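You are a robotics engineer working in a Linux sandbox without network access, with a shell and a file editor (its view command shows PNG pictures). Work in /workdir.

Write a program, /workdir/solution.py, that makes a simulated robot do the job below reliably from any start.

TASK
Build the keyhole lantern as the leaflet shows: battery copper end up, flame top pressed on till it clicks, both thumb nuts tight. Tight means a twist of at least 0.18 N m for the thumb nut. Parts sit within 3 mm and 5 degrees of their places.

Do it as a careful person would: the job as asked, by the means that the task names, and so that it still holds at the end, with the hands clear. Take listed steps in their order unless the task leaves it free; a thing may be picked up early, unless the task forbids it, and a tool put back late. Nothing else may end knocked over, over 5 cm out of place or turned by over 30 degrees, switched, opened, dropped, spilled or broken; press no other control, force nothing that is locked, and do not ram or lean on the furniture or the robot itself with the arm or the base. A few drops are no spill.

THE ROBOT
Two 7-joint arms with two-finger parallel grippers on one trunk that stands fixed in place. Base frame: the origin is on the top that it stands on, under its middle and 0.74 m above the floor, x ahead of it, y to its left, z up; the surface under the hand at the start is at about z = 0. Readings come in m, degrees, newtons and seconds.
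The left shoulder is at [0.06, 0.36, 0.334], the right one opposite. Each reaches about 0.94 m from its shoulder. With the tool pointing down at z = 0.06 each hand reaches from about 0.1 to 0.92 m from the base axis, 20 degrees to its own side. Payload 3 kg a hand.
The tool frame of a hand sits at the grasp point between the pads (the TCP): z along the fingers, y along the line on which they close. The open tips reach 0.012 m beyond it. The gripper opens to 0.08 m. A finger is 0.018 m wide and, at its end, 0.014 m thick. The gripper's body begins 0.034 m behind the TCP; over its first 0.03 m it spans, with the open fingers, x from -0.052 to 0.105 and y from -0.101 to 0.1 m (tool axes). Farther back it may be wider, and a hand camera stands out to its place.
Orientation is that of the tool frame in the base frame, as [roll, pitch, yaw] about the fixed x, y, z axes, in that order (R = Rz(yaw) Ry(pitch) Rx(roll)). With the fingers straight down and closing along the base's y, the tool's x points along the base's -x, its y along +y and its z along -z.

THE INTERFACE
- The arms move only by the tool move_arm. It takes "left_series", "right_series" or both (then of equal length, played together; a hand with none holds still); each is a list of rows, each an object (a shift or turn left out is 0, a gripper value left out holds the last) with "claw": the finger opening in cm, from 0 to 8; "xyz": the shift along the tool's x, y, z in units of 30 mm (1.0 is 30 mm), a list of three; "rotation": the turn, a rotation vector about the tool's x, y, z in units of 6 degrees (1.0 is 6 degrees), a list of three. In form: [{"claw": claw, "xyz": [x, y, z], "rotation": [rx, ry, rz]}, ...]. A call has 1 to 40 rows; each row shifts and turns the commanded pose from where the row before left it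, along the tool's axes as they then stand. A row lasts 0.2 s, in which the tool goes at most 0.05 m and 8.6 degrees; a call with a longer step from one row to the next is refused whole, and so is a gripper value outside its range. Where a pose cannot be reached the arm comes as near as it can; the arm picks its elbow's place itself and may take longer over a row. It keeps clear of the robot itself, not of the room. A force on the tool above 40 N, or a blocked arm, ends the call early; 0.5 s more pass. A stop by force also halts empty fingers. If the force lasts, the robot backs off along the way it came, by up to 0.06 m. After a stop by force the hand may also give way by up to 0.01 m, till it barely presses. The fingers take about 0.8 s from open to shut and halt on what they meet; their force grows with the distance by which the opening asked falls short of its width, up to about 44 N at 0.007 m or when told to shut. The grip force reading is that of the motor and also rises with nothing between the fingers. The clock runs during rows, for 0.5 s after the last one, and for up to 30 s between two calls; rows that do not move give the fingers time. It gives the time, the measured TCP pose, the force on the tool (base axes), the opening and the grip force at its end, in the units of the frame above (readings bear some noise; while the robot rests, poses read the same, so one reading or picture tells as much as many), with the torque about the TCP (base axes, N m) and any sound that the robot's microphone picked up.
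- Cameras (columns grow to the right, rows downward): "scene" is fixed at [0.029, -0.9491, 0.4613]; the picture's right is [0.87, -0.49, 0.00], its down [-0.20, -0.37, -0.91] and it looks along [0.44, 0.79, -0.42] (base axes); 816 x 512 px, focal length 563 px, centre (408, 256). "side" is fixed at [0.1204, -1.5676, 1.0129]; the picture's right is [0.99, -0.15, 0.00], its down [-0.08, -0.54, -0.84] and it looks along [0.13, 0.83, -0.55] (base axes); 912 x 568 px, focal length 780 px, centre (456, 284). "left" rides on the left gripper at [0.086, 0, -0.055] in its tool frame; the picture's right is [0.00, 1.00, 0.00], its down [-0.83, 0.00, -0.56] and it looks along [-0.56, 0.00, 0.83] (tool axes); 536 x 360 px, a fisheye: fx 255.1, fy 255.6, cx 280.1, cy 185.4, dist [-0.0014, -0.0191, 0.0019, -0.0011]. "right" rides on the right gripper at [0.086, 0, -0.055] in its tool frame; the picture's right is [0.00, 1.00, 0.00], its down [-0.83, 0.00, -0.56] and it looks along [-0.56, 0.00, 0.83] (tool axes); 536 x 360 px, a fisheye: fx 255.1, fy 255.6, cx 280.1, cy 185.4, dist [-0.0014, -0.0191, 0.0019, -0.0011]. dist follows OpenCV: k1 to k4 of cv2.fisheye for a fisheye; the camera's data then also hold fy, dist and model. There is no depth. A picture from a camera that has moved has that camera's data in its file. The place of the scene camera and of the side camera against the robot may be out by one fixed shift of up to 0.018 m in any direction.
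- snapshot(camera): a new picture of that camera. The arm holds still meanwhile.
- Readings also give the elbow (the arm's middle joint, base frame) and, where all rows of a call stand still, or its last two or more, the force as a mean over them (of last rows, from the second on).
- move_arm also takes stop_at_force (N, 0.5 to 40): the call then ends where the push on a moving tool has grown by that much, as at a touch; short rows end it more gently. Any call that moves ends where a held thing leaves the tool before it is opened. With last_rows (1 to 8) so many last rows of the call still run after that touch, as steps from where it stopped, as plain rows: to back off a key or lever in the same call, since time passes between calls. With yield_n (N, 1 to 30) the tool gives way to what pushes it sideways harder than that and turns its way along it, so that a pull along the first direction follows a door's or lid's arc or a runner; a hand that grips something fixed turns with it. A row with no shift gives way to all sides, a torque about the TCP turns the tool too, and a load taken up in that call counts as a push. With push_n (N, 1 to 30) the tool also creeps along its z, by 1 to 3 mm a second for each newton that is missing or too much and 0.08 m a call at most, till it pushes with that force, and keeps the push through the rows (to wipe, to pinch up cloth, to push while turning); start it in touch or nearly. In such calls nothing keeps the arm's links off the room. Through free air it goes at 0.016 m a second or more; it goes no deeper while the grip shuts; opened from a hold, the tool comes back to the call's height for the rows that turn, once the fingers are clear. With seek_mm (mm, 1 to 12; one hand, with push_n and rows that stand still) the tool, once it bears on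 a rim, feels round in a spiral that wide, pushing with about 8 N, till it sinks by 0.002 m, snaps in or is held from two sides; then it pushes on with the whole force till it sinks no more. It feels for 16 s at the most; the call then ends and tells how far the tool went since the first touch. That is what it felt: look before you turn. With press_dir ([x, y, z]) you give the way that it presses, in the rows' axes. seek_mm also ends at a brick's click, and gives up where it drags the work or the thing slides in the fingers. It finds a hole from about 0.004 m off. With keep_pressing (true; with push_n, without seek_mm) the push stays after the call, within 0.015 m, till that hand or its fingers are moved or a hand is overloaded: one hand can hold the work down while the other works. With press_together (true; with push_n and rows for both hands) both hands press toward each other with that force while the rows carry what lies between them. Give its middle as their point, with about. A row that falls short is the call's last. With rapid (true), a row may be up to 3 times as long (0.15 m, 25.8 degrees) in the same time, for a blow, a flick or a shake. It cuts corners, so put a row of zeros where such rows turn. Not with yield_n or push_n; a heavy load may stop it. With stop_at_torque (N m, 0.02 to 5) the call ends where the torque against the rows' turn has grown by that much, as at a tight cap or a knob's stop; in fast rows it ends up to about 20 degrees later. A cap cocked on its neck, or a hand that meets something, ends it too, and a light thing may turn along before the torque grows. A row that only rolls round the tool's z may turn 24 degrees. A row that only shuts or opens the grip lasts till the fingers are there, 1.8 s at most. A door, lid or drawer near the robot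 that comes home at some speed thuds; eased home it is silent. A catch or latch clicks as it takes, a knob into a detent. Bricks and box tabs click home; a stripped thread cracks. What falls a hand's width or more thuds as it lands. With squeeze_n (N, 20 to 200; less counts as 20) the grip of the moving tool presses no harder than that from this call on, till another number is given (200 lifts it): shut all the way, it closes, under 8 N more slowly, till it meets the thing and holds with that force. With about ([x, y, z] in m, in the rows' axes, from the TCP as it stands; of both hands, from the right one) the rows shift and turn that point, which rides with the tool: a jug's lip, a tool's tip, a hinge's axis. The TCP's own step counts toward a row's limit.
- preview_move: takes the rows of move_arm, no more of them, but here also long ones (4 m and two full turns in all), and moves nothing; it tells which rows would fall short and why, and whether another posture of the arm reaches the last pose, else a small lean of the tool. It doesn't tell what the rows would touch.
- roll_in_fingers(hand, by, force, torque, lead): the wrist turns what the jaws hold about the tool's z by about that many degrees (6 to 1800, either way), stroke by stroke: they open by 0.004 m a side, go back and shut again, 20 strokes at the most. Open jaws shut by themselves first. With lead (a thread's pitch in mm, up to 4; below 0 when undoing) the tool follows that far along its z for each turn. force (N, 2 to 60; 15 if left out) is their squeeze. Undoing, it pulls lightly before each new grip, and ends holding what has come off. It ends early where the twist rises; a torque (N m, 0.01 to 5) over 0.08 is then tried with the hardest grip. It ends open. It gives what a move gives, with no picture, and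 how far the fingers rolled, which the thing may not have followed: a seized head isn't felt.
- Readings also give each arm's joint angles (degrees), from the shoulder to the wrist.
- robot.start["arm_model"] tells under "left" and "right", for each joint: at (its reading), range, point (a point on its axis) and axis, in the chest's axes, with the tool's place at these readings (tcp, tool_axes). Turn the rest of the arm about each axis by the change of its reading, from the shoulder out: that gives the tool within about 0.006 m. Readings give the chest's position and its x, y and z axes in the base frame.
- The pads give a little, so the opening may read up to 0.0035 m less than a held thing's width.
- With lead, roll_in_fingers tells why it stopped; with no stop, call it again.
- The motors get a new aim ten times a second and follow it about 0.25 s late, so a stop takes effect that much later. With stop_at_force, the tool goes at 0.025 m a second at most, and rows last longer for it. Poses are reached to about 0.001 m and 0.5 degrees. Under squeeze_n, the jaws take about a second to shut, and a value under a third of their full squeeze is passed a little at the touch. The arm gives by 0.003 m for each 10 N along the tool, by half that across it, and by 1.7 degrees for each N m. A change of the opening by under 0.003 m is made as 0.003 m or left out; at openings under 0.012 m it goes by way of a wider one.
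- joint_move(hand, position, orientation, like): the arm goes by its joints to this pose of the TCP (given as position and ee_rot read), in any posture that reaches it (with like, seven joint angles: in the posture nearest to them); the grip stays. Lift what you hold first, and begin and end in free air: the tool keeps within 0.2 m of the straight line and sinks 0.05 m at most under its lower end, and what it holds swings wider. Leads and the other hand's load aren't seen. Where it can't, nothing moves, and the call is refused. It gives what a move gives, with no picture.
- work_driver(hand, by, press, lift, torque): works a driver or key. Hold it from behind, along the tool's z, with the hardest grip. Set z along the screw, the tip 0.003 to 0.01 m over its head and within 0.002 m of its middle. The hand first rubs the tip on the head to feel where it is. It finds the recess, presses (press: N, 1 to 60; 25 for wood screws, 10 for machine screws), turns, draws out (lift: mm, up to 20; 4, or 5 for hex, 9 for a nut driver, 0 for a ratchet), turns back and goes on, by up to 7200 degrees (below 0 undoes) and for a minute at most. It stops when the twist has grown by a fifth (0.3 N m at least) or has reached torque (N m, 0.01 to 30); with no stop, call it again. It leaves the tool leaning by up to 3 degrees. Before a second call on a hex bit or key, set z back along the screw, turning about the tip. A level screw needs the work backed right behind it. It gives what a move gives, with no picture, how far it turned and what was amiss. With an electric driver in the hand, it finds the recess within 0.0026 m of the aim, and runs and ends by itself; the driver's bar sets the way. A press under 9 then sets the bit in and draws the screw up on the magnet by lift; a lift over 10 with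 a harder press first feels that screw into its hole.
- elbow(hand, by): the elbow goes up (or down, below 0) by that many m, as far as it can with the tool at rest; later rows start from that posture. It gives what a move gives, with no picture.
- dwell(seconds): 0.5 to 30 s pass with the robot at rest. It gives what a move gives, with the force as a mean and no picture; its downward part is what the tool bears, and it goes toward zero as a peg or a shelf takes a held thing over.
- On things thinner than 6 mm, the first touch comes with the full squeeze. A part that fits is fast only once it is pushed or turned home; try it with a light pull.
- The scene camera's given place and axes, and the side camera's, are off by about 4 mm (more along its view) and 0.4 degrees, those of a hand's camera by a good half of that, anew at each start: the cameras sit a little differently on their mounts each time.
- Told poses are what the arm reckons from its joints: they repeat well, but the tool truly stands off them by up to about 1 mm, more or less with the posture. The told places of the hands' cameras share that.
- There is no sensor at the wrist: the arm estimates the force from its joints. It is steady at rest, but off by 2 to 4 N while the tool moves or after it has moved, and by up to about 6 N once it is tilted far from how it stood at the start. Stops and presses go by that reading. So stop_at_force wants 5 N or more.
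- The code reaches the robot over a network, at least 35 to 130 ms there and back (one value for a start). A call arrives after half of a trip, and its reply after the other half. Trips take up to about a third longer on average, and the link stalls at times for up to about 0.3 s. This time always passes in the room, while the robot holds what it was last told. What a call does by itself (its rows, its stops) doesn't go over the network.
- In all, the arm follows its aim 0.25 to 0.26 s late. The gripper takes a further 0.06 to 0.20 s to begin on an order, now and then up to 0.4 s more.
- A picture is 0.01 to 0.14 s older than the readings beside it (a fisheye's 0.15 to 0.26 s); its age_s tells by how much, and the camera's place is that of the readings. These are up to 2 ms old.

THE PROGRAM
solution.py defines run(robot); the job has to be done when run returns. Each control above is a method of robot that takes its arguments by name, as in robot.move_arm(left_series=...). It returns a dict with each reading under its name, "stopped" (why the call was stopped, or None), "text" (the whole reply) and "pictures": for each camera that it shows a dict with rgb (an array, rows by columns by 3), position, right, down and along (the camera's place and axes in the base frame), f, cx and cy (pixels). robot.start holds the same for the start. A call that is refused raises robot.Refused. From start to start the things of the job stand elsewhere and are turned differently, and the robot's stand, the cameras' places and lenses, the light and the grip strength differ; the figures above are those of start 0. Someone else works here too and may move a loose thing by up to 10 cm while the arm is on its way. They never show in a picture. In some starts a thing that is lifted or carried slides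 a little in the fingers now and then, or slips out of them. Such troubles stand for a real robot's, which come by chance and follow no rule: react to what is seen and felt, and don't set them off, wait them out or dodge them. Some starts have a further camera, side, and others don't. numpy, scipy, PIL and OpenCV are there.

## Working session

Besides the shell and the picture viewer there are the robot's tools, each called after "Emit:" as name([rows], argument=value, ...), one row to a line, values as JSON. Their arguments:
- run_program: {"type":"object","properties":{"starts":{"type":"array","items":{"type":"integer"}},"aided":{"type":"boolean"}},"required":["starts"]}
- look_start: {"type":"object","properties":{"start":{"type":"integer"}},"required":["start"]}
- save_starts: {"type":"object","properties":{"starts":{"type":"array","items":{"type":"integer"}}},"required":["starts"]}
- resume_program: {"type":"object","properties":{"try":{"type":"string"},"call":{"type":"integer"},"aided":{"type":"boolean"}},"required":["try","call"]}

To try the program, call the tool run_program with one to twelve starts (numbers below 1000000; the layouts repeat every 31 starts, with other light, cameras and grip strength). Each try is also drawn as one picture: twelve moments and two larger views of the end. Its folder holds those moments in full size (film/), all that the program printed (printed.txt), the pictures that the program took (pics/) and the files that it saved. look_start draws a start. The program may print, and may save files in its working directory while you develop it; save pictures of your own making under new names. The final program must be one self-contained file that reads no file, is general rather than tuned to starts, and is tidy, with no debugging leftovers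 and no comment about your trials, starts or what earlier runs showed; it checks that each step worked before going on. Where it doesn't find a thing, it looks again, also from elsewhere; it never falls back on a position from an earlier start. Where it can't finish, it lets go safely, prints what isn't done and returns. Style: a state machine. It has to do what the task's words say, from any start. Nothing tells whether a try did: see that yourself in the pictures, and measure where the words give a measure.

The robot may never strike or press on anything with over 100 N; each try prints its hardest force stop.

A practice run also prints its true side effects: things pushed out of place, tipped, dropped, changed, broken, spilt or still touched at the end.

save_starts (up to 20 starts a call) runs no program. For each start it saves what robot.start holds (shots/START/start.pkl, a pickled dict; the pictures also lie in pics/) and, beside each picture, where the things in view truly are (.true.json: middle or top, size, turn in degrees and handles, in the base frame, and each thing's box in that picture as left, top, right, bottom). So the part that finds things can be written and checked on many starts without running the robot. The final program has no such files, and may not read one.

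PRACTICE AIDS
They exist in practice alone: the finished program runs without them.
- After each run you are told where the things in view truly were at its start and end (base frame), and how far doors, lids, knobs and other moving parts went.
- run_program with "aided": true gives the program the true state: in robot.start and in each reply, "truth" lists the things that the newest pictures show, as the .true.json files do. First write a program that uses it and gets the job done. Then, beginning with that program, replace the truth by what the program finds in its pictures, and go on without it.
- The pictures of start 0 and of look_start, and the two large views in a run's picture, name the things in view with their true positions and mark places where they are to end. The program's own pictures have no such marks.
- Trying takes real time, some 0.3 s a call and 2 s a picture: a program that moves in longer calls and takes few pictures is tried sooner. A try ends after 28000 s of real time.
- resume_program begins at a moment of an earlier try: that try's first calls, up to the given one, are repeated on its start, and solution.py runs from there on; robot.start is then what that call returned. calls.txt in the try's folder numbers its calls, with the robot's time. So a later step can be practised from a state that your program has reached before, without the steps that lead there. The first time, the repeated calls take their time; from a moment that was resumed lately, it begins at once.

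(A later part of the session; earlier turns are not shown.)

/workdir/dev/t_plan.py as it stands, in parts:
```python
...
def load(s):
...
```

Emit:
run_program(starts=[35,36,40,41,42,45,46,47,49,50,51,53])

```text
start 35: the program ran to its end; ended at 1522 s after 951 calls; force stops 0; side effects: none; picture: runs/046_start35/film.png
truly, at the start (base frame, m): grooved post middle [0.405, 0.455, 0.084], turned -94.0 degrees; lantern panel middle [0.372, 0.318, 0.072], turned -94.0 degrees; grooved post middle [0.484, 0.449, 0.084], turned -94.0 degrees; lantern panel middle [0.414, 0.315, 0.072], turned -94.0 degrees; grooved post middle [0.4, 0.395, 0.084], turned -94.0 degrees; lantern panel middle [0.456, 0.312, 0.072], turned -94.0 degrees; grooved post middle [0.48, 0.39, 0.084], turned -94.0 degrees; lantern panel middle [0.498, 0.309, 0.072], turned -94.0 degrees; candle dish middle [0.295, -0.322, 0.008], turned -25.0 degrees; candle body middle [0.105, 0.072, 0.021], turned -135.0 degrees; battery middle [0.323, -0.074, 0.025], turned 57.0 degrees; amber tube middle [0.134, -0.08, 0.049], turned -20.0 degrees; lantern roof middle [0.429, -0.163, 0.015], turned -99.0 degrees; lantern handle middle [0.451, 0.097, 0.027], turned -92.0 degrees; flame top middle [0.38, -0.3, 0.02], turned -95.0 degrees; thumb nut middle [0.208, -0.082, 0.009], turned 52.0 degrees
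truly, at the end (base frame, m): grooved post middle [0.366, 0.12, 0.08], turned 177.0 degrees; lantern panel middle [0.27, 0.078, 0.086], turned -93.0 degrees; grooved post middle [0.267, 0.031, 0.08], turned -4.0 degrees; lantern panel middle [0.32, 0.122, 0.086], turned -3.0 degrees; grooved post middle [0.361, 0.026, 0.08], turned 87.0 degrees; lantern panel middle [0.364, 0.073, 0.086], turned -93.0 degrees; grooved post middle [0.272, 0.125, 0.08], turned -93.0 degrees; lantern panel middle [0.314, 0.028, 0.086], turned -3.0 degrees; candle dish middle [0.317, 0.075, 0.026], turned -118.0 degrees; candle body middle [0.318, 0.075, 0.043], turned 175.0 degrees; amber tube middle [0.318, 0.074, 0.077], turned 67.0 degrees; lantern roof middle [0.316, 0.076, 0.166], turned 87.0 degrees; lantern handle middle [0.316, 0.075, 0.191], turned -93.0 degrees; flame top middle [0.318, 0.075, 0.084], turned -166.0 degrees; thumb nut middle [0.312, -0.003, 0.18], turned 116.0 degrees; thumb nut middle [0.321, 0.153, 0.18], turned 97.0 degrees
grasp: stopped in row 4 (left hand): the held thing left the tool; the commanded pose is now the measured one
grasp: stopped in row 4 (left hand): the held thing left the tool; the commanded pose is now the measured one
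grasp: stopped in row 5 (left hand): the held thing left the tool; the commanded pose is now the measured one
The lantern is built.

start 36: the program ran to its end; ended at 1958 s after 1130 calls; force stops 0; side effects: none; picture: runs/046_start36/film.png
truly, at the start (base frame, m): grooved post middle [0.361, 0.365, 0.084], turned -96.0 degrees; lantern panel middle [0.323, 0.23, 0.072], turned -96.0 degrees; grooved post middle [0.441, 0.357, 0.084], turned -96.0 degrees; lantern panel middle [0.365, 0.225, 0.072], turned -96.0 degrees; grooved post middle [0.355, 0.306, 0.084], turned -96.0 degrees; lantern panel middle [0.407, 0.221, 0.072], turned -96.0 degrees; grooved post middle [0.434, 0.297, 0.084], turned -96.0 degrees; lantern panel middle [0.448, 0.216, 0.072], turned -96.0 degrees; candle dish middle [0.055, -0.126, 0.008], turned 129.0 degrees; candle body middle [0.453, -0.363, 0.021], turned 73.0 degrees; battery middle [0.185, -0.141, 0.025], turned -59.0 degrees; amber tube middle [0.201, -0.438, 0.049], turned 146.0 degrees; lantern roof middle [0.417, -0.213, 0.015], turned -83.0 degrees; lantern handle middle [0.433, 0.031, 0.027], turned -95.0 degrees; flame top middle [0.293, -0.311, 0.02], turned 95.0 degrees; thumb nut middle [0.276, -0.154, 0.009], turned 36.0 degrees
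truly, at the end (base frame, m): grooved post middle [0.247, 0.041, 0.08], turned -87.0 degrees; lantern panel middle [0.295, 0.043, 0.086], turned 3.0 degrees; grooved post middle [0.345, -0.049, 0.08], turned 92.0 degrees; lantern panel middle [0.344, -0.001, 0.086], turned -87.0 degrees; grooved post middle [0.251, -0.053, 0.08], turned 2.0 degrees; lantern panel middle [0.299, -0.051, 0.086], turned 2.0 degrees; grooved post middle [0.341, 0.045, 0.08], turned -177.0 degrees; lantern panel middle [0.25, -0.006, 0.086], turned -87.0 degrees; candle body middle [0.298, -0.004, 0.043], turned 70.0 degrees; amber tube middle [0.297, -0.004, 0.077], turned -174.0 degrees; lantern roof middle [0.296, -0.003, 0.166], turned -87.0 degrees; lantern handle middle [0.297, -0.004, 0.191], turned 93.0 degrees; flame top middle [0.298, -0.004, 0.084], turned 74.0 degrees; thumb nut middle [0.293, 0.074, 0.18], turned 105.0 degrees; thumb nut middle [0.299, -0.082, 0.18], turned 28.0 degrees
grasp: stopped in row 7 (left hand): the held thing left the tool; the commanded pose is now the measured one
grasp: stopped in row 4 (right hand): the held thing left the tool; the commanded pose is now the measured one
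grasp: stopped in row 4 (right hand): the held thing left the tool; the commanded pose is now the measured one
carry: stopped (right hand): the held thing left the tool; the commanded pose is now the measured one
settle: the handle is not where it was
The lantern is built.

start 40: the program ran to its end; ended at 1297 s after 768 calls; force stops 0; side effects: none; picture: runs/046_start40/film.png
truly, at the start (base frame, m): grooved post middle [0.432, 0.535, 0.084], turned -94.0 degrees; lantern panel middle [0.4, 0.398, 0.072], turned -94.0 degrees; grooved post middle [0.511, 0.53, 0.084], turned -94.0 degrees; lantern panel middle [0.441, 0.395, 0.072], turned -94.0 degrees; grooved post middle [0.428, 0.475, 0.084], turned -94.0 degrees; lantern panel middle [0.483, 0.393, 0.072], turned -94.0 degrees; grooved post middle [0.508, 0.47, 0.084], turned -94.0 degrees; lantern panel middle [0.525, 0.39, 0.072], turned -94.0 degrees; candle dish middle [0.099, 0.15, 0.008], turned 56.0 degrees; candle body middle [0.252, -0.272, 0.021], turned -149.0 degrees; battery middle [0.219, 0.038, 0.025], turned 91.0 degrees; amber tube middle [0.095, -0.003, 0.049], turned -106.0 degrees; lantern roof middle [0.427, -0.117, 0.015], turned -93.0 degrees; lantern handle middle [0.497, 0.16, 0.027], turned -94.0 degrees; flame top middle [0.29, -0.101, 0.02], turned 106.0 degrees; thumb nut middle [0.279, 0.025, 0.009], turned -137.0 degrees
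truly, at the end (base frame, m): grooved post middle [0.275, 0.108, 0.08], turned -6.0 degrees; lantern panel middle [0.374, 0.146, 0.086], turned 85.0 degrees; grooved post middle [0.284, 0.202, 0.08], turned -96.0 degrees; lantern panel middle [0.28, 0.156, 0.086], turned 85.0 degrees; grooved post middle [0.369, 0.099, 0.08], turned 84.0 degrees; lantern panel middle [0.331, 0.197, 0.086], turned 174.0 degrees; grooved post middle [0.378, 0.193, 0.08], turned 174.0 degrees; lantern panel middle [0.323, 0.103, 0.086], turned 174.0 degrees; candle dish middle [0.327, 0.151, 0.026], turned 153.0 degrees; candle body middle [0.327, 0.151, 0.043], turned -172.0 degrees; battery middle [0.327, 0.151, 0.051], turned 85.0 degrees; amber tube middle [0.327, 0.152, 0.077], turned -179.0 degrees; lantern roof middle [0.328, 0.151, 0.166], turned 84.0 degrees; lantern handle middle [0.327, 0.151, 0.191], turned -96.0 degrees; flame top middle [0.327, 0.151, 0.084], turned 114.0 degrees; thumb nut middle [0.334, 0.228, 0.18], turned 143.0 degrees
The lantern is built.

start 41: the program ran to its end; ended at 1698 s after 1028 calls; force stops 0; side effects: none; picture: runs/046_start41/film.png
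truly, at the start (base frame, m): grooved post middle [0.358, 0.447, 0.084], turned -83.0 degrees; lantern panel middle [0.351, 0.306, 0.072], turned -83.0 degrees; grooved post middle [0.438, 0.456, 0.084], turned -83.0 degrees; lantern panel middle [0.393, 0.311, 0.072], turned -83.0 degrees; grooved post middle [0.365, 0.387, 0.084], turned -83.0 degrees; lantern panel middle [0.435, 0.316, 0.072], turned -83.0 degrees; grooved post middle [0.445, 0.396, 0.084], turned -83.0 degrees; lantern panel middle [0.477, 0.32, 0.072], turned -83.0 degrees; candle dish middle [0.034, -0.179, 0.008], turned -1.0 degrees; candle body middle [0.361, -0.435, 0.021], turned 53.0 degrees; battery middle [0.185, -0.044, 0.025], turned 112.0 degrees; amber tube middle [0.388, -0.314, 0.049], turned 28.0 degrees; lantern roof middle [0.434, -0.137, 0.015], turned -86.0 degrees; lantern handle middle [0.453, 0.089, 0.027], turned -65.0 degrees; flame top middle [0.261, -0.082, 0.02], turned 97.0 degrees; thumb nut middle [0.21, -0.321, 0.009], turned -98.0 degrees
truly, at the end (base frame, m): grooved post middle [0.261, 0.121, 0.08], turned -90.0 degrees; lantern panel middle [0.262, 0.074, 0.086], turned -90.0 degrees; grooved post middle [0.356, 0.027, 0.08], turned 90.0 degrees; lantern panel middle [0.355, 0.075, 0.086], turned -89.0 degrees; grooved post middle [0.262, 0.026, 0.08], turned 0.0 degrees; lantern panel middle [0.308, 0.121, 0.086], turned 0.0 degrees; grooved post middle [0.355, 0.121, 0.08], turned -180.0 degrees; lantern panel middle [0.309, 0.027, 0.086], turned 1.0 degrees; candle dish middle [0.309, 0.075, 0.026], turned 144.0 degrees; candle body middle [0.31, 0.075, 0.043], turned 166.0 degrees; battery middle [0.309, 0.075, 0.051], turned 6.0 degrees;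 amber tube middle [0.31, 0.075, 0.077], turned -159.0 degrees; lantern roof middle [0.308, 0.074, 0.166], turned 90.0 degrees; lantern handle middle [0.308, 0.073, 0.191], turned -89.0 degrees; flame top middle [0.31, 0.075, 0.084], turned -173.0 degrees; thumb nut middle [0.308, 0.152, 0.18], turned 18.0 degrees
retry: the post 2 does not go in
grasp: stopped in row 4 (left hand): the held thing left the tool; the commanded pose is now the measured one
The lantern is built.

start 42: the program ran to its end; ended at 1309 s after 821 calls; force stops 0; side effects: none; picture: runs/046_start42/film.png
truly, at the start (base frame, m): grooved post middle [0.461, 0.362, 0.084], turned -102.0 degrees; lantern panel middle [0.41, 0.23, 0.072], turned -102.0 degrees; grooved post middle [0.539, 0.345, 0.084], turned -102.0 degrees; lantern panel middle [0.451, 0.222, 0.072], turned -102.0 degrees; grooved post middle [0.449, 0.303, 0.084], turned -102.0 degrees; lantern panel middle [0.492, 0.213, 0.072], turned -102.0 degrees; grooved post middle [0.527, 0.286, 0.084], turned -102.0 degrees; lantern panel middle [0.533, 0.204, 0.072], turned -102.0 degrees; candle dish middle [0.185, 0.135, 0.008], turned 32.0 degrees; candle body middle [0.467, -0.379, 0.021], turned 120.0 degrees; battery middle [0.12, -0.112, 0.025], turned -43.0 degrees; amber tube middle [0.186, -0.022, 0.049], turned 147.0 degrees; lantern roof middle [0.396, -0.192, 0.015], turned -93.0 degrees; lantern handle middle [0.489, 0.021, 0.027], turned -92.0 degrees; flame top middle [0.243, -0.36, 0.02], turned 24.0 degrees; thumb nut middle [0.381, -0.348, 0.009], turned -9.0 degrees
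truly, at the end (base frame, m): grooved post middle [0.297, 0.09, 0.08], turned -98.0 degrees; lantern panel middle [0.384, 0.031, 0.086], turned -98.0 degrees; grooved post middle [0.39, 0.077, 0.08], turned 172.0 degrees; lantern panel middle [0.331, -0.009, 0.086], turned -8.0 degrees; grooved post middle [0.377, -0.016, 0.08], turned 82.0 degrees; lantern panel middle [0.344, 0.084, 0.086], turned -8.0 degrees; grooved post middle [0.284, -0.003, 0.08], turned -8.0 degrees; lantern panel middle [0.29, 0.044, 0.086], turned -97.0 degrees; candle dish middle [0.338, 0.038, 0.026], turned 116.0 degrees; candle body middle [0.339, 0.038, 0.043], turned 48.0 degrees; battery middle [0.339, 0.039, 0.051], turned -88.0 degrees; amber tube middle [0.339, 0.038, 0.077], turned 56.0 degrees; lantern roof middle [0.337, 0.038, 0.166], turned -98.0 degrees; lantern handle middle [0.337, 0.038, 0.191], turned -98.0 degrees; flame top middle [0.339, 0.038, 0.084], turned 21.0 degrees; thumb nut middle [0.326, -0.04, 0.18], turned -100.0 degrees
approach: the candle body is not where it was
The lantern is built.

start 45: the program ran to its end; ended at 1309 s after 789 calls; force stops 0; side effects: none; picture: runs/046_start45/film.png
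truly, at the start (base frame, m): grooved post middle [0.31, 0.334, 0.084], turned -81.0 degrees; lantern panel middle [0.31, 0.193, 0.072], turned -81.0 degrees; grooved post middle [0.389, 0.347, 0.084], turned -81.0 degrees; lantern panel middle [0.352, 0.2, 0.072], turned -81.0 degrees; grooved post middle [0.32, 0.275, 0.084], turned -81.0 degrees; lantern panel middle [0.393, 0.207, 0.072], turned -81.0 degrees; grooved post middle [0.399, 0.288, 0.084], turned -81.0 degrees; lantern panel middle [0.435, 0.213, 0.072], turned -81.0 degrees; candle dish middle [0.14, 0.031, 0.008], turned 113.0 degrees; candle body middle [0.347, -0.267, 0.021], turned 153.0 degrees; battery middle [0.2, -0.346, 0.025], turned -47.0 degrees; amber tube middle [0.288, -0.396, 0.049], turned 57.0 degrees; lantern roof middle [0.468, -0.188, 0.015], turned -82.0 degrees; lantern handle middle [0.441, 0.02, 0.027], turned -95.0 degrees; flame top middle [0.425, -0.344, 0.02], turned 133.0 degrees; thumb nut middle [0.371, -0.361, 0.009], turned 175.0 degrees
truly, at the end (base frame, m): grooved post middle [0.274, -0.047, 0.08], turned 10.0 degrees; lantern panel middle [0.32, -0.039, 0.086], turned -170.0 degrees; grooved post middle [0.366, -0.03, 0.08], turned 99.0 degrees; lantern panel middle [0.266, -0.001, 0.086], turned -80.0 degrees; grooved post middle [0.257, 0.046, 0.08], turned -80.0 degrees; lantern panel middle [0.358, 0.017, 0.086], turned -80.0 degrees; grooved post middle [0.35, 0.062, 0.08], turned -170.0 degrees; lantern panel middle [0.304, 0.054, 0.086], turned 10.0 degrees; candle dish middle [0.312, 0.008, 0.026], turned -87.0 degrees; candle body middle [0.313, 0.008, 0.043], turned -160.0 degrees; battery middle [0.313, 0.008, 0.051], turned -172.0 degrees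; amber tube middle [0.313, 0.008, 0.077], turned 82.0 degrees; lantern roof middle [0.311, 0.008, 0.166], turned -80.0 degrees; lantern handle middle [0.311, 0.008, 0.191], turned 100.0 degrees; flame top middle [0.313, 0.008, 0.084], turned -127.0 degrees; thumb nut middle [0.325, -0.069, 0.18], turned 103.0 degrees
The lantern is built.

start 46: the program ran to its end; ended at 1784 s after 1072 calls; force stops 0; side effects: none; picture: runs/046_start46/film.png
truly, at the start (base frame, m): grooved post middle [0.358, 0.431, 0.084], turned -91.0 degrees; lantern panel middle [0.332, 0.293, 0.072], turned -91.0 degrees; grooved post middle [0.438, 0.43, 0.084], turned -91.0 degrees; lantern panel middle [0.374, 0.292, 0.072], turned -91.0 degrees; grooved post middle [0.357, 0.371, 0.084], turned -91.0 degrees; lantern panel middle [0.416, 0.291, 0.072], turned -91.0 degrees; grooved post middle [0.437, 0.37, 0.084], turned -91.0 degrees; lantern panel middle [0.458, 0.29, 0.072], turned -91.0 degrees; candle dish middle [0.156, 0.022, 0.008], turned -8.0 degrees; candle body middle [0.18, -0.093, 0.021], turned -151.0 degrees; battery middle [0.115, -0.249, 0.025], turned -19.0 degrees; amber tube middle [0.239, -0.347, 0.049], turned 1.0 degrees; lantern roof middle [0.422, -0.172, 0.015], turned -90.0 degrees; lantern handle middle [0.416, 0.065, 0.027], turned -102.0 degrees; flame top middle [0.163, -0.188, 0.02], turned -16.0 degrees; thumb nut middle [0.312, -0.113, 0.009], turned 2.0 degrees
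truly, at the end (base frame, m): grooved post middle [0.253, -0.003, 0.08], turned 0.0 degrees; lantern panel middle [0.3, -0.003, 0.086], turned 0.0 degrees; grooved post middle [0.346, 0.091, 0.08], turned -180.0 degrees; lantern panel middle [0.347, 0.045, 0.086], turned -89.0 degrees; grooved post middle [0.253, 0.091, 0.08], turned -90.0 degrees; lantern panel middle [0.3, 0.091, 0.086], turned 0.0 degrees; grooved post middle [0.347, -0.003, 0.08], turned 90.0 degrees; lantern panel middle [0.253, 0.043, 0.086], turned -90.0 degrees; candle dish middle [0.3, 0.044, 0.026], turned 150.0 degrees; candle body middle [0.301, 0.043, 0.043], turned -75.0 degrees; battery middle [0.301, 0.044, 0.051], turned 41.0 degrees; amber tube middle [0.3, 0.044, 0.077], turned 105.0 degrees; lantern roof middle [0.299, 0.044, 0.166], turned -90.0 degrees; lantern handle middle [0.299, 0.044, 0.191], turned -90.0 degrees; flame top middle [0.301, 0.043, 0.084], turned -8.0 degrees; thumb nut middle [0.3, -0.034, 0.18], turned 13.0 degrees
grasp: stopped in row 9 (right hand): the held thing left the tool; the commanded pose is now the measured one
grasp: stopped in row 4 (right hand): the held thing left the tool; the commanded pose is now the measured one
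grasp: stopped in row 6 (right hand): the held thing left the tool; the commanded pose is now the measured one
approach: the handle is not where it was
choose: no way found to bring the handle
The lantern is built.

start 47: the program ran to its end; ended at 1863 s after 1122 calls; force stops 0; side effects: none; picture: runs/046_start47/film.png
truly, at the start (base frame, m): grooved post middle [0.446, 0.397, 0.084], turned -104.0 degrees; lantern panel middle [0.391, 0.267, 0.072], turned -104.0 degrees; grooved post middle [0.524, 0.378, 0.084], turned -104.0 degrees; lantern panel middle [0.432, 0.257, 0.072], turned -104.0 degrees; grooved post middle [0.432, 0.339, 0.084], turned -104.0 degrees; lantern panel middle [0.472, 0.247, 0.072], turned -104.0 degrees; grooved post middle [0.51, 0.32, 0.084], turned -104.0 degrees; lantern panel middle [0.513, 0.237, 0.072], turned -104.0 degrees; candle dish middle [0.19, 0.055, 0.008], turned 147.0 degrees; candle body middle [0.337, -0.277, 0.021], turned 41.0 degrees; battery middle [0.137, -0.006, 0.025], turned 126.0 degrees; amber tube middle [0.246, -0.107, 0.049], turned 153.0 degrees; lantern roof middle [0.406, -0.146, 0.015], turned -101.0 degrees; lantern handle middle [0.454, 0.056, 0.027], turned 94.0 degrees; flame top middle [0.471, -0.298, 0.02], turned 73.0 degrees; thumb nut middle [0.272, -0.22, 0.009], turned 77.0 degrees
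truly, at the end (base frame, m): grooved post middle [0.384, 0.13, 0.08], turned 170.0 degrees; lantern panel middle [0.375, 0.084, 0.086], turned -100.0 degrees; grooved post middle [0.274, 0.055, 0.08], turned -10.0 degrees; lantern panel middle [0.337, 0.139, 0.086], turned 170.0 degrees; grooved post middle [0.367, 0.038, 0.08], turned 80.0 degrees; lantern panel middle [0.283, 0.101, 0.086], turned -100.0 degrees; grooved post middle [0.291, 0.148, 0.08], turned -100.0 degrees; lantern panel middle [0.321, 0.046, 0.086], turned -10.0 degrees; candle dish middle [0.33, 0.093, 0.026], turned -97.0 degrees; candle body middle [0.33, 0.094, 0.043], turned 23.0 degrees; battery middle [0.33, 0.094, 0.051], turned -32.0 degrees; amber tube middle [0.329, 0.093, 0.077], turned 150.0 degrees; lantern roof middle [0.329, 0.093, 0.166], turned -100.0 degrees; lantern handle middle [0.329, 0.093, 0.191], turned 80.0 degrees; flame top middle [0.33, 0.094, 0.084], turned 55.0 degrees; thumb nut middle [0.315, 0.016, 0.18], turned 135.0 degrees
grasp: stopped in row 6 (left hand): the held thing left the tool; the commanded pose is now the measured one
grasp: stopped in row 8 (right hand): the held thing left the tool; the commanded pose is now the measured one
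grasp: stopped in row 4 (right hand): the held thing left the tool; the commanded pose is now the measured one
grasp: stopped in row 6 (left hand): the held thing left the tool; the commanded pose is now the measured one
carry: stopped (left hand): the held thing left the tool; the commanded pose is now the measured one
The lantern is built.

start 49: the program ran to its end; ended at 1291 s after 833 calls; force stops 0; side effects: none; picture: runs/046_start49/film.png
truly, at the start (base frame, m): grooved post middle [0.275, 0.279, 0.084], turned -77.0 degrees; lantern panel middle [0.284, 0.139, 0.072], turned -77.0 degrees; grooved post middle [0.353, 0.297, 0.084], turned -77.0 degrees; lantern panel middle [0.325, 0.148, 0.072], turned -77.0 degrees; grooved post middle [0.288, 0.221, 0.084], turned -77.0 degrees; lantern panel middle [0.366, 0.158, 0.072], turned -77.0 degrees; grooved post middle [0.366, 0.239, 0.084], turned -77.0 degrees; lantern panel middle [0.406, 0.167, 0.072], turned -77.0 degrees; candle dish middle [0.324, -0.428, 0.008], turned 0.0 degrees; candle body middle [0.369, -0.521, 0.021], turned 16.0 degrees; battery middle [0.262, -0.257, 0.025], turned -85.0 degrees; amber tube middle [0.576, -0.358, 0.049], turned -109.0 degrees; lantern roof middle [0.398, -0.272, 0.015], turned -173.0 degrees; lantern handle middle [0.385, -0.041, 0.027], turned -74.0 degrees; flame top middle [0.139, -0.482, 0.02], turned 91.0 degrees; thumb nut middle [0.105, -0.2, 0.009], turned 105.0 degrees
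truly, at the end (base frame, m): grooved post middle [0.233, -0.129, 0.08], turned 8.0 degrees; lantern panel middle [0.226, -0.082, 0.086], turned -81.0 degrees; grooved post middle [0.219, -0.036, 0.08], turned -81.0 degrees; lantern panel middle [0.265, -0.029, 0.086], turned 9.0 degrees; grooved post middle [0.312, -0.022, 0.08], turned -171.0 degrees; lantern panel middle [0.32, -0.068, 0.086], turned -81.0 degrees; grooved post middle [0.326, -0.114, 0.08], turned 98.0 degrees; lantern panel middle [0.28, -0.122, 0.086], turned -171.0 degrees; candle dish middle [0.273, -0.074, 0.026], turned -97.0 degrees; candle body middle [0.274, -0.074, 0.043], turned 30.0 degrees; battery middle [0.273, -0.074, 0.051], turned 171.0 degrees; amber tube middle [0.274, -0.075, 0.077], turned -100.0 degrees; lantern roof middle [0.272, -0.076, 0.166], turned 99.0 degrees; lantern handle middle [0.273, -0.076, 0.191], turned -81.0 degrees; flame top middle [0.274, -0.074, 0.084], turned 3.0 degrees; thumb nut middle [0.261, 0.002, 0.18], turned 41.0 degrees
grasp: stopped in row 4 (right hand): the held thing left the tool; the commanded pose is now the measured one
The lantern is built.

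start 50: the program ran to its end; ended at 1316 s after 798 calls; force stops 0; side effects: none; picture: runs/046_start50/film.png
truly, at the start (base frame, m): grooved post middle [0.466, 0.515, 0.084], turned -103.0 degrees; lantern panel middle [0.412, 0.385, 0.072], turned -103.0 degrees; grooved post middle [0.544, 0.496, 0.084], turned -103.0 degrees; lantern panel middle [0.452, 0.375, 0.072], turned -103.0 degrees; grooved post middle [0.452, 0.456, 0.084], turned -103.0 degrees; lantern panel middle [0.493, 0.365, 0.072], turned -103.0 degrees; grooved post middle [0.53, 0.438, 0.084], turned -103.0 degrees; lantern panel middle [0.534, 0.356, 0.072], turned -103.0 degrees; candle dish middle [0.304, 0.004, 0.008], turned 65.0 degrees; candle body middle [0.256, -0.137, 0.021], turned -62.0 degrees; battery middle [0.283, -0.22, 0.025], turned -12.0 degrees; amber tube middle [0.244, -0.286, 0.049], turned -172.0 degrees; lantern roof middle [0.421, -0.064, 0.015], turned -101.0 degrees; lantern handle middle [0.498, 0.15, 0.027], turned -106.0 degrees; flame top middle [0.171, -0.212, 0.02], turned 51.0 degrees; thumb nut middle [0.213, 0.067, 0.009], turned 76.0 degrees
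truly, at the end (base frame, m): grooved post middle [0.296, 0.234, 0.08], turned -101.0 degrees; lantern panel middle [0.379, 0.17, 0.086], turned -101.0 degrees; grooved post middle [0.278, 0.142, 0.08], turned -11.0 degrees; lantern panel middle [0.342, 0.226, 0.086], turned 169.0 degrees; grooved post middle [0.37, 0.124, 0.08], turned 79.0 degrees; lantern panel middle [0.287, 0.189, 0.086], turned -101.0 degrees; grooved post middle [0.388, 0.216, 0.08], turned 169.0 degrees; lantern panel middle [0.324, 0.133, 0.086], turned 169.0 degrees; candle dish middle [0.333, 0.178, 0.026], turned 69.0 degrees; candle body middle [0.334, 0.179, 0.043], turned 2.0 degrees; battery middle [0.334, 0.178, 0.051], turned -106.0 degrees; amber tube middle [0.333, 0.178, 0.077], turned 170.0 degrees; lantern roof middle [0.332, 0.179, 0.166], turned 79.0 degrees; lantern handle middle [0.332, 0.179, 0.191], turned 79.0 degrees; flame top middle [0.334, 0.178, 0.084], turned 17.0 degrees; thumb nut middle [0.318, 0.102, 0.18], turned 155.0 degrees
The lantern is built.

start 51: the program ran to its end; ended at 2353 s after 1420 calls; force stops 0; side effects: none; picture: runs/046_start51/film.png
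truly, at the start (base frame, m): grooved post middle [0.282, 0.37, 0.084], turned -77.0 degrees; lantern panel middle [0.29, 0.23, 0.072], turned -77.0 degrees; grooved post middle [0.36, 0.388, 0.084], turned -77.0 degrees; lantern panel middle [0.331, 0.239, 0.072], turned -77.0 degrees; grooved post middle [0.295, 0.312, 0.084], turned -77.0 degrees; lantern panel middle [0.372, 0.248, 0.072], turned -77.0 degrees; grooved post middle [0.373, 0.33, 0.084], turned -77.0 degrees; lantern panel middle [0.413, 0.258, 0.072], turned -77.0 degrees; candle dish middle [0.072, -0.09, 0.008], turned -46.0 degrees; candle body middle [0.301, -0.417, 0.021], turned 67.0 degrees; battery middle [0.305, -0.281, 0.025], turned -76.0 degrees; amber tube middle [0.158, -0.248, 0.049], turned -46.0 degrees; lantern roof middle [0.579, -0.374, 0.015], turned 117.0 degrees; lantern handle middle [0.41, 0.022, 0.027], turned 97.0 degrees; flame top middle [0.332, -0.165, 0.02], turned -45.0 degrees; thumb nut middle [0.414, -0.183, 0.009], turned 44.0 degrees
truly, at the end (base frame, m): grooved post middle [0.26, -0.08, 0.08], turned 11.0 degrees; lantern panel middle [0.29, 0.021, 0.086], turned 10.0 degrees; grooved post middle [0.352, -0.063, 0.08], turned 100.0 degrees; lantern panel middle [0.344, -0.016, 0.086], turned -80.0 degrees; grooved post middle [0.243, 0.013, 0.08], turned -79.0 degrees; lantern panel middle [0.307, -0.071, 0.086], turned -170.0 degrees; grooved post middle [0.336, 0.03, 0.08], turned -170.0 degrees; lantern panel middle [0.251, -0.034, 0.086], turned -80.0 degrees; candle dish middle [0.298, -0.024, 0.026], turned -105.0 degrees; candle body middle [0.298, -0.024, 0.043], turned -133.0 degrees; battery middle [0.298, -0.024, 0.051], turned 151.0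 degrees; amber tube middle [0.299, -0.025, 0.077], turned -28.0 degrees; lantern roof middle [0.298, -0.025, 0.166], turned -80.0 degrees; lantern handle middle [0.298, -0.025, 0.191], turned 100.0 degrees; flame top middle [0.298, -0.024, 0.084], turned -131.0 degrees; thumb nut middle [0.284, 0.052, 0.18], turned 84.0 degrees
align: stopped in row 5 (left hand): the held thing left the tool; the commanded pose is now the measured one
grasp: stopped in row 9 (left hand): the held thing left the tool; the commanded pose is now the measured one
align: stopped in row 6 (left hand): the held thing left the tool; the commanded pose is now the measured one
align: stopped in row 8 (right hand): the held thing left the tool; the commanded pose is now the measured one
choose: no way found to bring the thumb nut 2
choose: no way found to bring the thumb nut 2
choose: no way found to bring the thumb nut 2
grasp: stopped in row 5 (left hand): the held thing left the tool; the commanded pose is now the measured one
carry: stopped (left hand): the held thing left the tool; the commanded pose is now the measured one
The lantern is built.

start 53: the program ran to its end; ended at 1382 s after 795 calls; force stops 0; side effects: none; picture: runs/046_start53/film.png
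truly, at the start (base frame, m): grooved post middle [0.364, 0.568, 0.084], turned -87.0 degrees; lantern panel middle [0.349, 0.428, 0.072], turned -87.0 degrees; grooved post middle [0.443, 0.573, 0.084], turned -87.0 degrees; lantern panel middle [0.391, 0.43, 0.072], turned -87.0 degrees; grooved post middle [0.367, 0.508, 0.084], turned -87.0 degrees; lantern panel middle [0.433, 0.433, 0.072], turned -87.0 degrees; grooved post middle [0.447, 0.513, 0.084], turned -87.0 degrees; lantern panel middle [0.474, 0.435, 0.072], turned -87.0 degrees; candle dish middle [0.215, 0.061, 0.008], turned 61.0 degrees; candle body middle [0.113, -0.195, 0.021], turned 73.0 degrees; battery middle [0.073, 0.077, 0.025], turned 71.0 degrees; amber tube middle [0.431, 0.06, 0.049], turned 36.0 degrees; lantern roof middle [0.39, -0.142, 0.015], turned 60.0 degrees; lantern handle middle [0.409, 0.238, 0.027], turned 86.0 degrees; flame top middle [0.131, -0.091, 0.02], turned 106.0 degrees; thumb nut middle [0.291, 0.025, 0.009], turned -154.0 degrees
truly, at the end (base frame, m): grooved post middle [0.262, 0.17, 0.08], turned 0.0 degrees; lantern panel middle [0.262, 0.216, 0.086], turned 89.0 degrees; grooved post middle [0.262, 0.264, 0.08], turned -90.0 degrees; lantern panel middle [0.356, 0.217, 0.086], turned 90.0 degrees; grooved post middle [0.356, 0.169, 0.08], turned 90.0 degrees; lantern panel middle [0.309, 0.264, 0.086], turned 180.0 degrees; grooved post middle [0.356, 0.264, 0.08], turned 179.0 degrees; lantern panel middle [0.308, 0.169, 0.086], turned 180.0 degrees; candle dish middle [0.31, 0.216, 0.026], turned 135.0 degrees; candle body middle [0.31, 0.216, 0.043], turned -26.0 degrees; battery middle [0.31, 0.216, 0.051], turned 32.0 degrees; amber tube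 middle [0.309, 0.217, 0.077], turned 141.0 degrees; lantern roof middle [0.309, 0.217, 0.166], turned 89.0 degrees; lantern handle middle [0.309, 0.217, 0.191], turned 90.0 degrees; flame top middle [0.31, 0.216, 0.084], turned 46.0 degrees; thumb nut middle [0.308, 0.139, 0.18], turned -129.0 degrees
The lantern is built.
```

```bash
cd /workdir; ls runs/046_start41 runs/046_start41/film; ls runs/046_start41/pics | head -5; ls dev; head -3 runs/046_start41/calls.txt | cut -c1-250; grep -il "thud" runs/046_start*/calls.txt
```

```text
runs/046_start41:
calls.txt
film
film.png
pics
printed.txt
solution.py

runs/046_start41/film:
00_0s.png
01_48s.png
02_113s.png
03_189s.png
04_296s.png
05_409s.png
06_623s.png
07_811s.png
08_1000s.png
09_1233s.png
10_1442s.png
11_1698s.png
000_left.json
000_left.png
000_right.json
000_right.png
000_scene.json
base_lib.py
cam0.py
dbg.py
edit.py
lib.py
lint.py
log.sh
looks.py
measure.py
mk.py
mont.py
near.py
odd.py
old_shapes.py
pics.py
plansum.py
resume.py
st.py
t_chain.py
t_dims.py
t_finger.py
t_first.py
t_held.py
t_plan.py
t_plan2.py
t_settle.py
t_stock.py
t_survey.py
torques.py
truth.py
world.py
x_fall.py
x_inspect.py
x_lean.py
x_nuts.py
x_prev.py
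x_stick.py
x_survey.py
x_torque.py
x_trim.py
1 2.4 s move_arm
2 5.0 s move_arm
3 7.3 s joint_move
```

View /workdir/runs/046_start51/film.png

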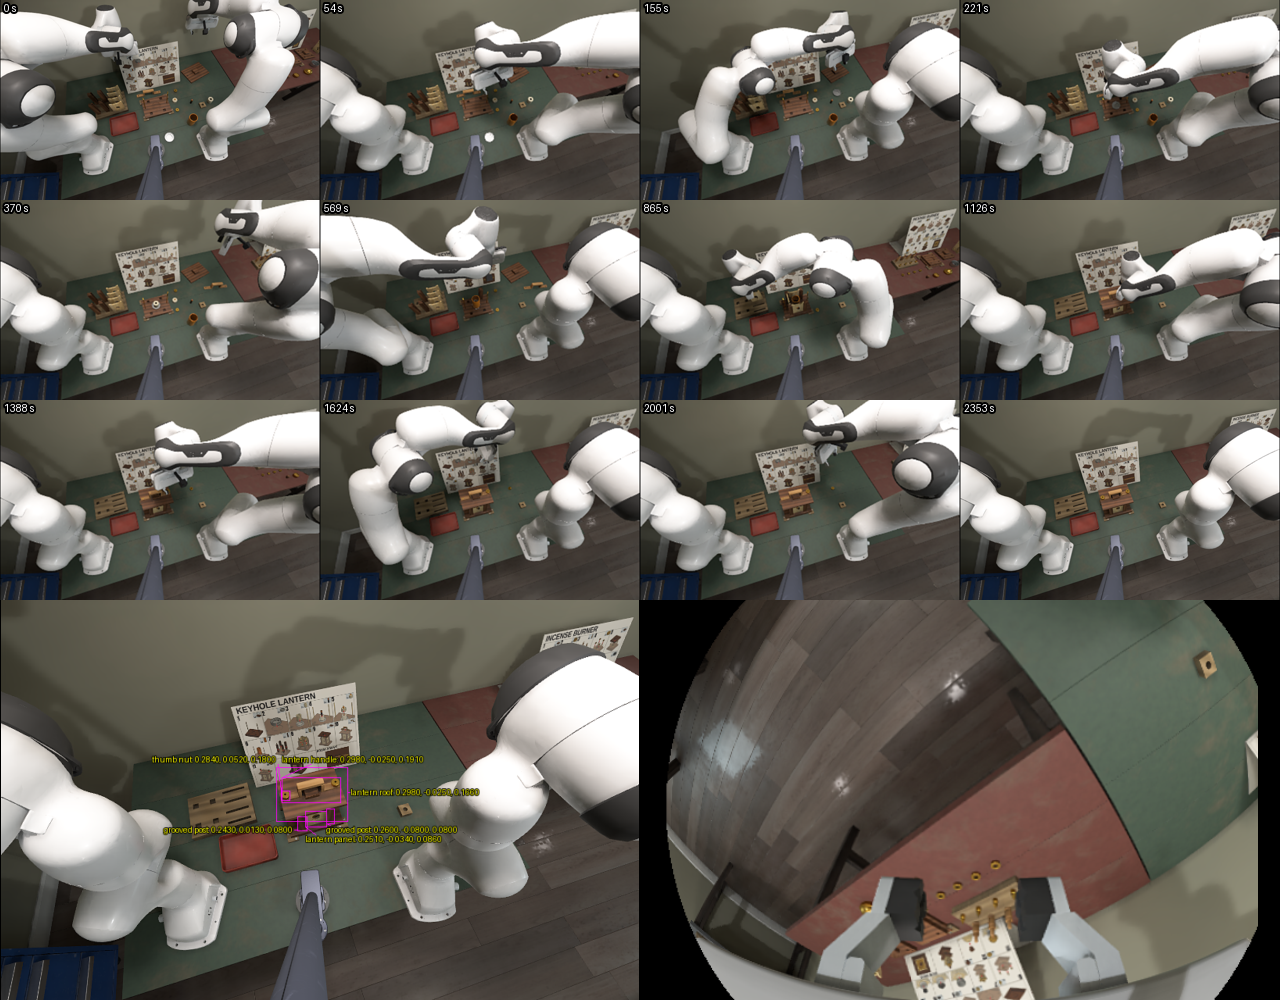

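```bash
cd /workdir && cat > dev/ends.py <<'E'
import sys,glob,cv2,numpy as np,re
ims=[]
for d in sorted(glob.glob(f'/workdir/runs/{sys.argv[1]}_start*'),key=lambda d:int(d.split('start')[-1])):
    fs=sorted(glob.glob(d+'/pics/*t.png'),key=lambda f:int(re.findall(r'(\d+)_\w+\.png',f)[0]))
    im=np.clip(cv2.imread(fs[-1])*1.25,0,255).astype(np.uint8)[20:300,90:470].copy(); cv2.putText(im,d.split('_')[-1],(4,16),0,0.6,(0,255,255)); ims.append(im)
while len(ims)%4: ims.append(ims[0]*0)
cv2.imwrite('/tmp/o.png',np.vstack([np.hstack(ims[i:i+4]) for i in range(0,len(ims),4)]))
E
python3 dev/ends.py 046
```

```text
(no output)
```

View /tmp/o.png

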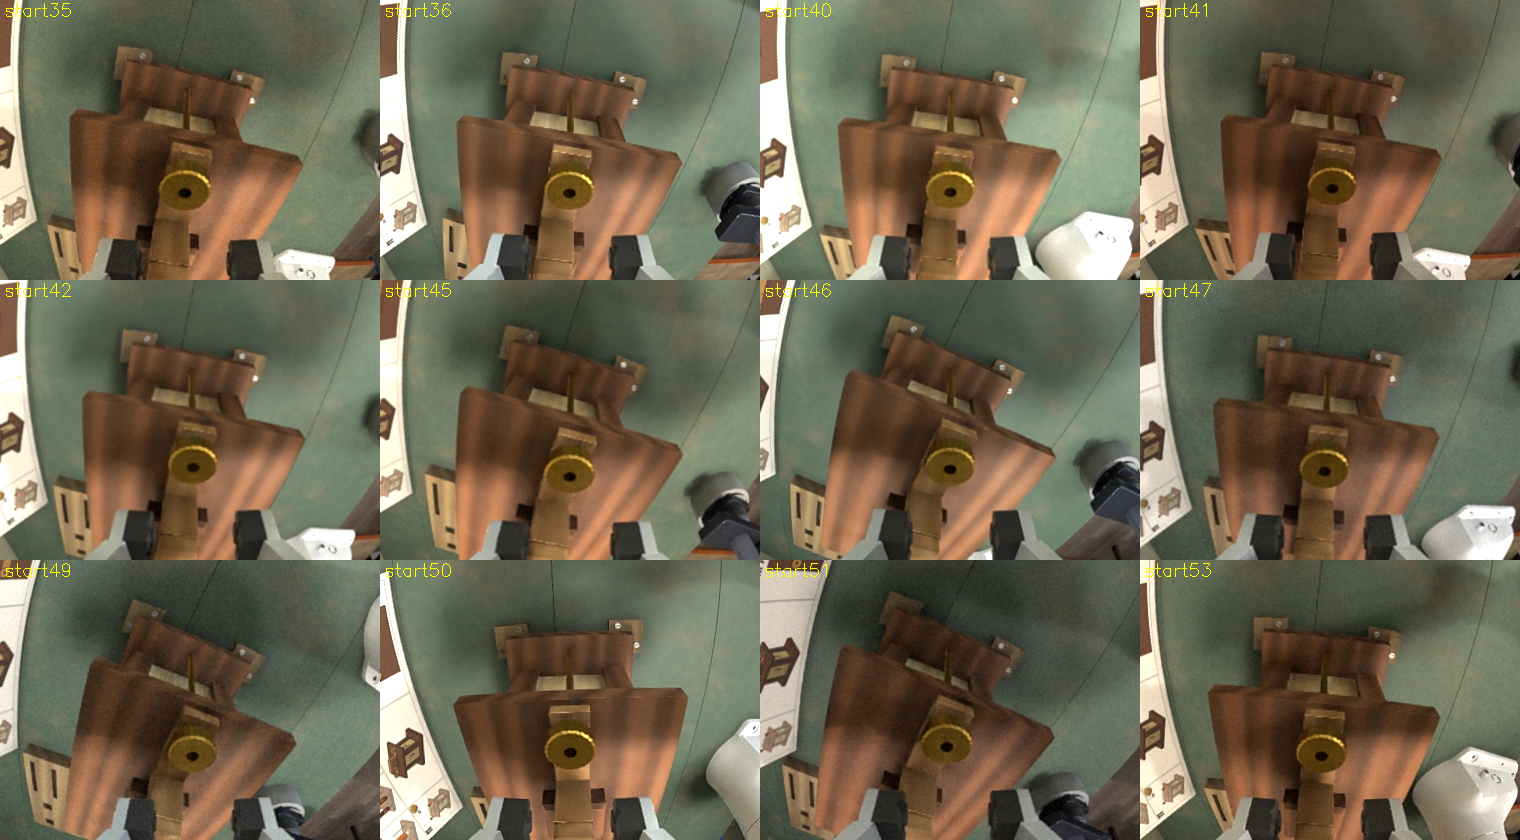

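```bash
cd /workdir && cat > dev/plist.py <<'E'
"""plist.py RUN FROM TO  lists pictures;  plist.py RUN show N N ... montage"""
import sys,glob,cv2,numpy as np,re,json
d='/workdir/runs/'+sys.argv[1]
fs={int(re.findall(r'(\d+)_\w+\.png',f)[0]):f for f in glob.glob(d+'/pics/*t.png')}
if sys.argv[2]=='show':
    ims=[]
    for n in map(int,sys.argv[3:]):
        im=np.clip(cv2.imread(fs[n])*1.3,0,255).astype(np.uint8); cv2.putText(im,str(n),(4,16),0,0.6,(0,255,255)); ims.append(im)
    while len(ims)%3: ims.append(ims[0]*0)
    cv2.imwrite('/tmp/o.png',np.vstack([np.hstack(ims[i:i+3]) for i in range(0,len(ims),3)]))
else:
    print(' | '.join(f"{n}{fs[n].split('_')[-1][0]} {np.round(np.array(json.load(open(fs[n][:-3]+'json'))['position'])*1000).astype(int)}".replace('  ',' ') for n in sorted(fs) if int(sys.argv[2])<=n<=int(sys.argv[3])))
E
python3 dev/plist.py 046_start41 250 480
```

```text
252l [255 143 257] | 257l [255 142 182] | 263l [255 142 211] | 271l [351 448 247] | 275l [352 447 205] | 283l [441 30 228] | 288l [442 29 216] | 294l [442 28 236] | 302l [410 182 105] | 306l [411 181 63] | 315l [ 419 -326  77] | 322l [ 424 -312  99] | 330l [434 482 247] | 334l [435 482 205] | 343l [440 124 228] | 347l [440 123 214] | 352l [439 123 218] | 357l [440 123 217] | 363l [440 120 218] | 368l [439 124 218] | 373l [438 122 218] | 378l [440 122 218] | 383l [438 122 217] | 389l [438 124 217] | 394l [441 122 217] | 402l [435 480 238] | 406l [436 480 224] | 412l [436 480 226] | 417l [435 480 226] | 422l [435 479 227] | 427l [435 481 227] | 432l [434 479 226] | 437l [437 480 226] | 443l [434 479 226] | 449l [434 480 244] | 454l [271 500 410] | 457l [200 519 410] | 460l [400 281 410] | 463l [200 141 410] | 467l [420 40 410] | 473r [ 270 -500 410] | 476r [ 200 -521 410] | 479r [ 400 -280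 410]
```

```bash
cd /workdir && python3 dev/plist.py 046_start41 show 334 343 347 352 394 406 443 449 454; python3 dev/plist.py 046_start41 480 560
```

```text
482r [ 200 -140 410] | 485r [421 -39 410] | 494l [432 481 247] | 498l [434 481 205] | 506l [440 124 228] | 510l [440 123 216] | 517l [440 123 235] | 524l [448 457 237] | 528l [449 458 195] | 536l [352 123 219] | 540l [352 122 206] | 547l [352 122 227] | 554l [455 398 237] | 558l [457 398 195]
```

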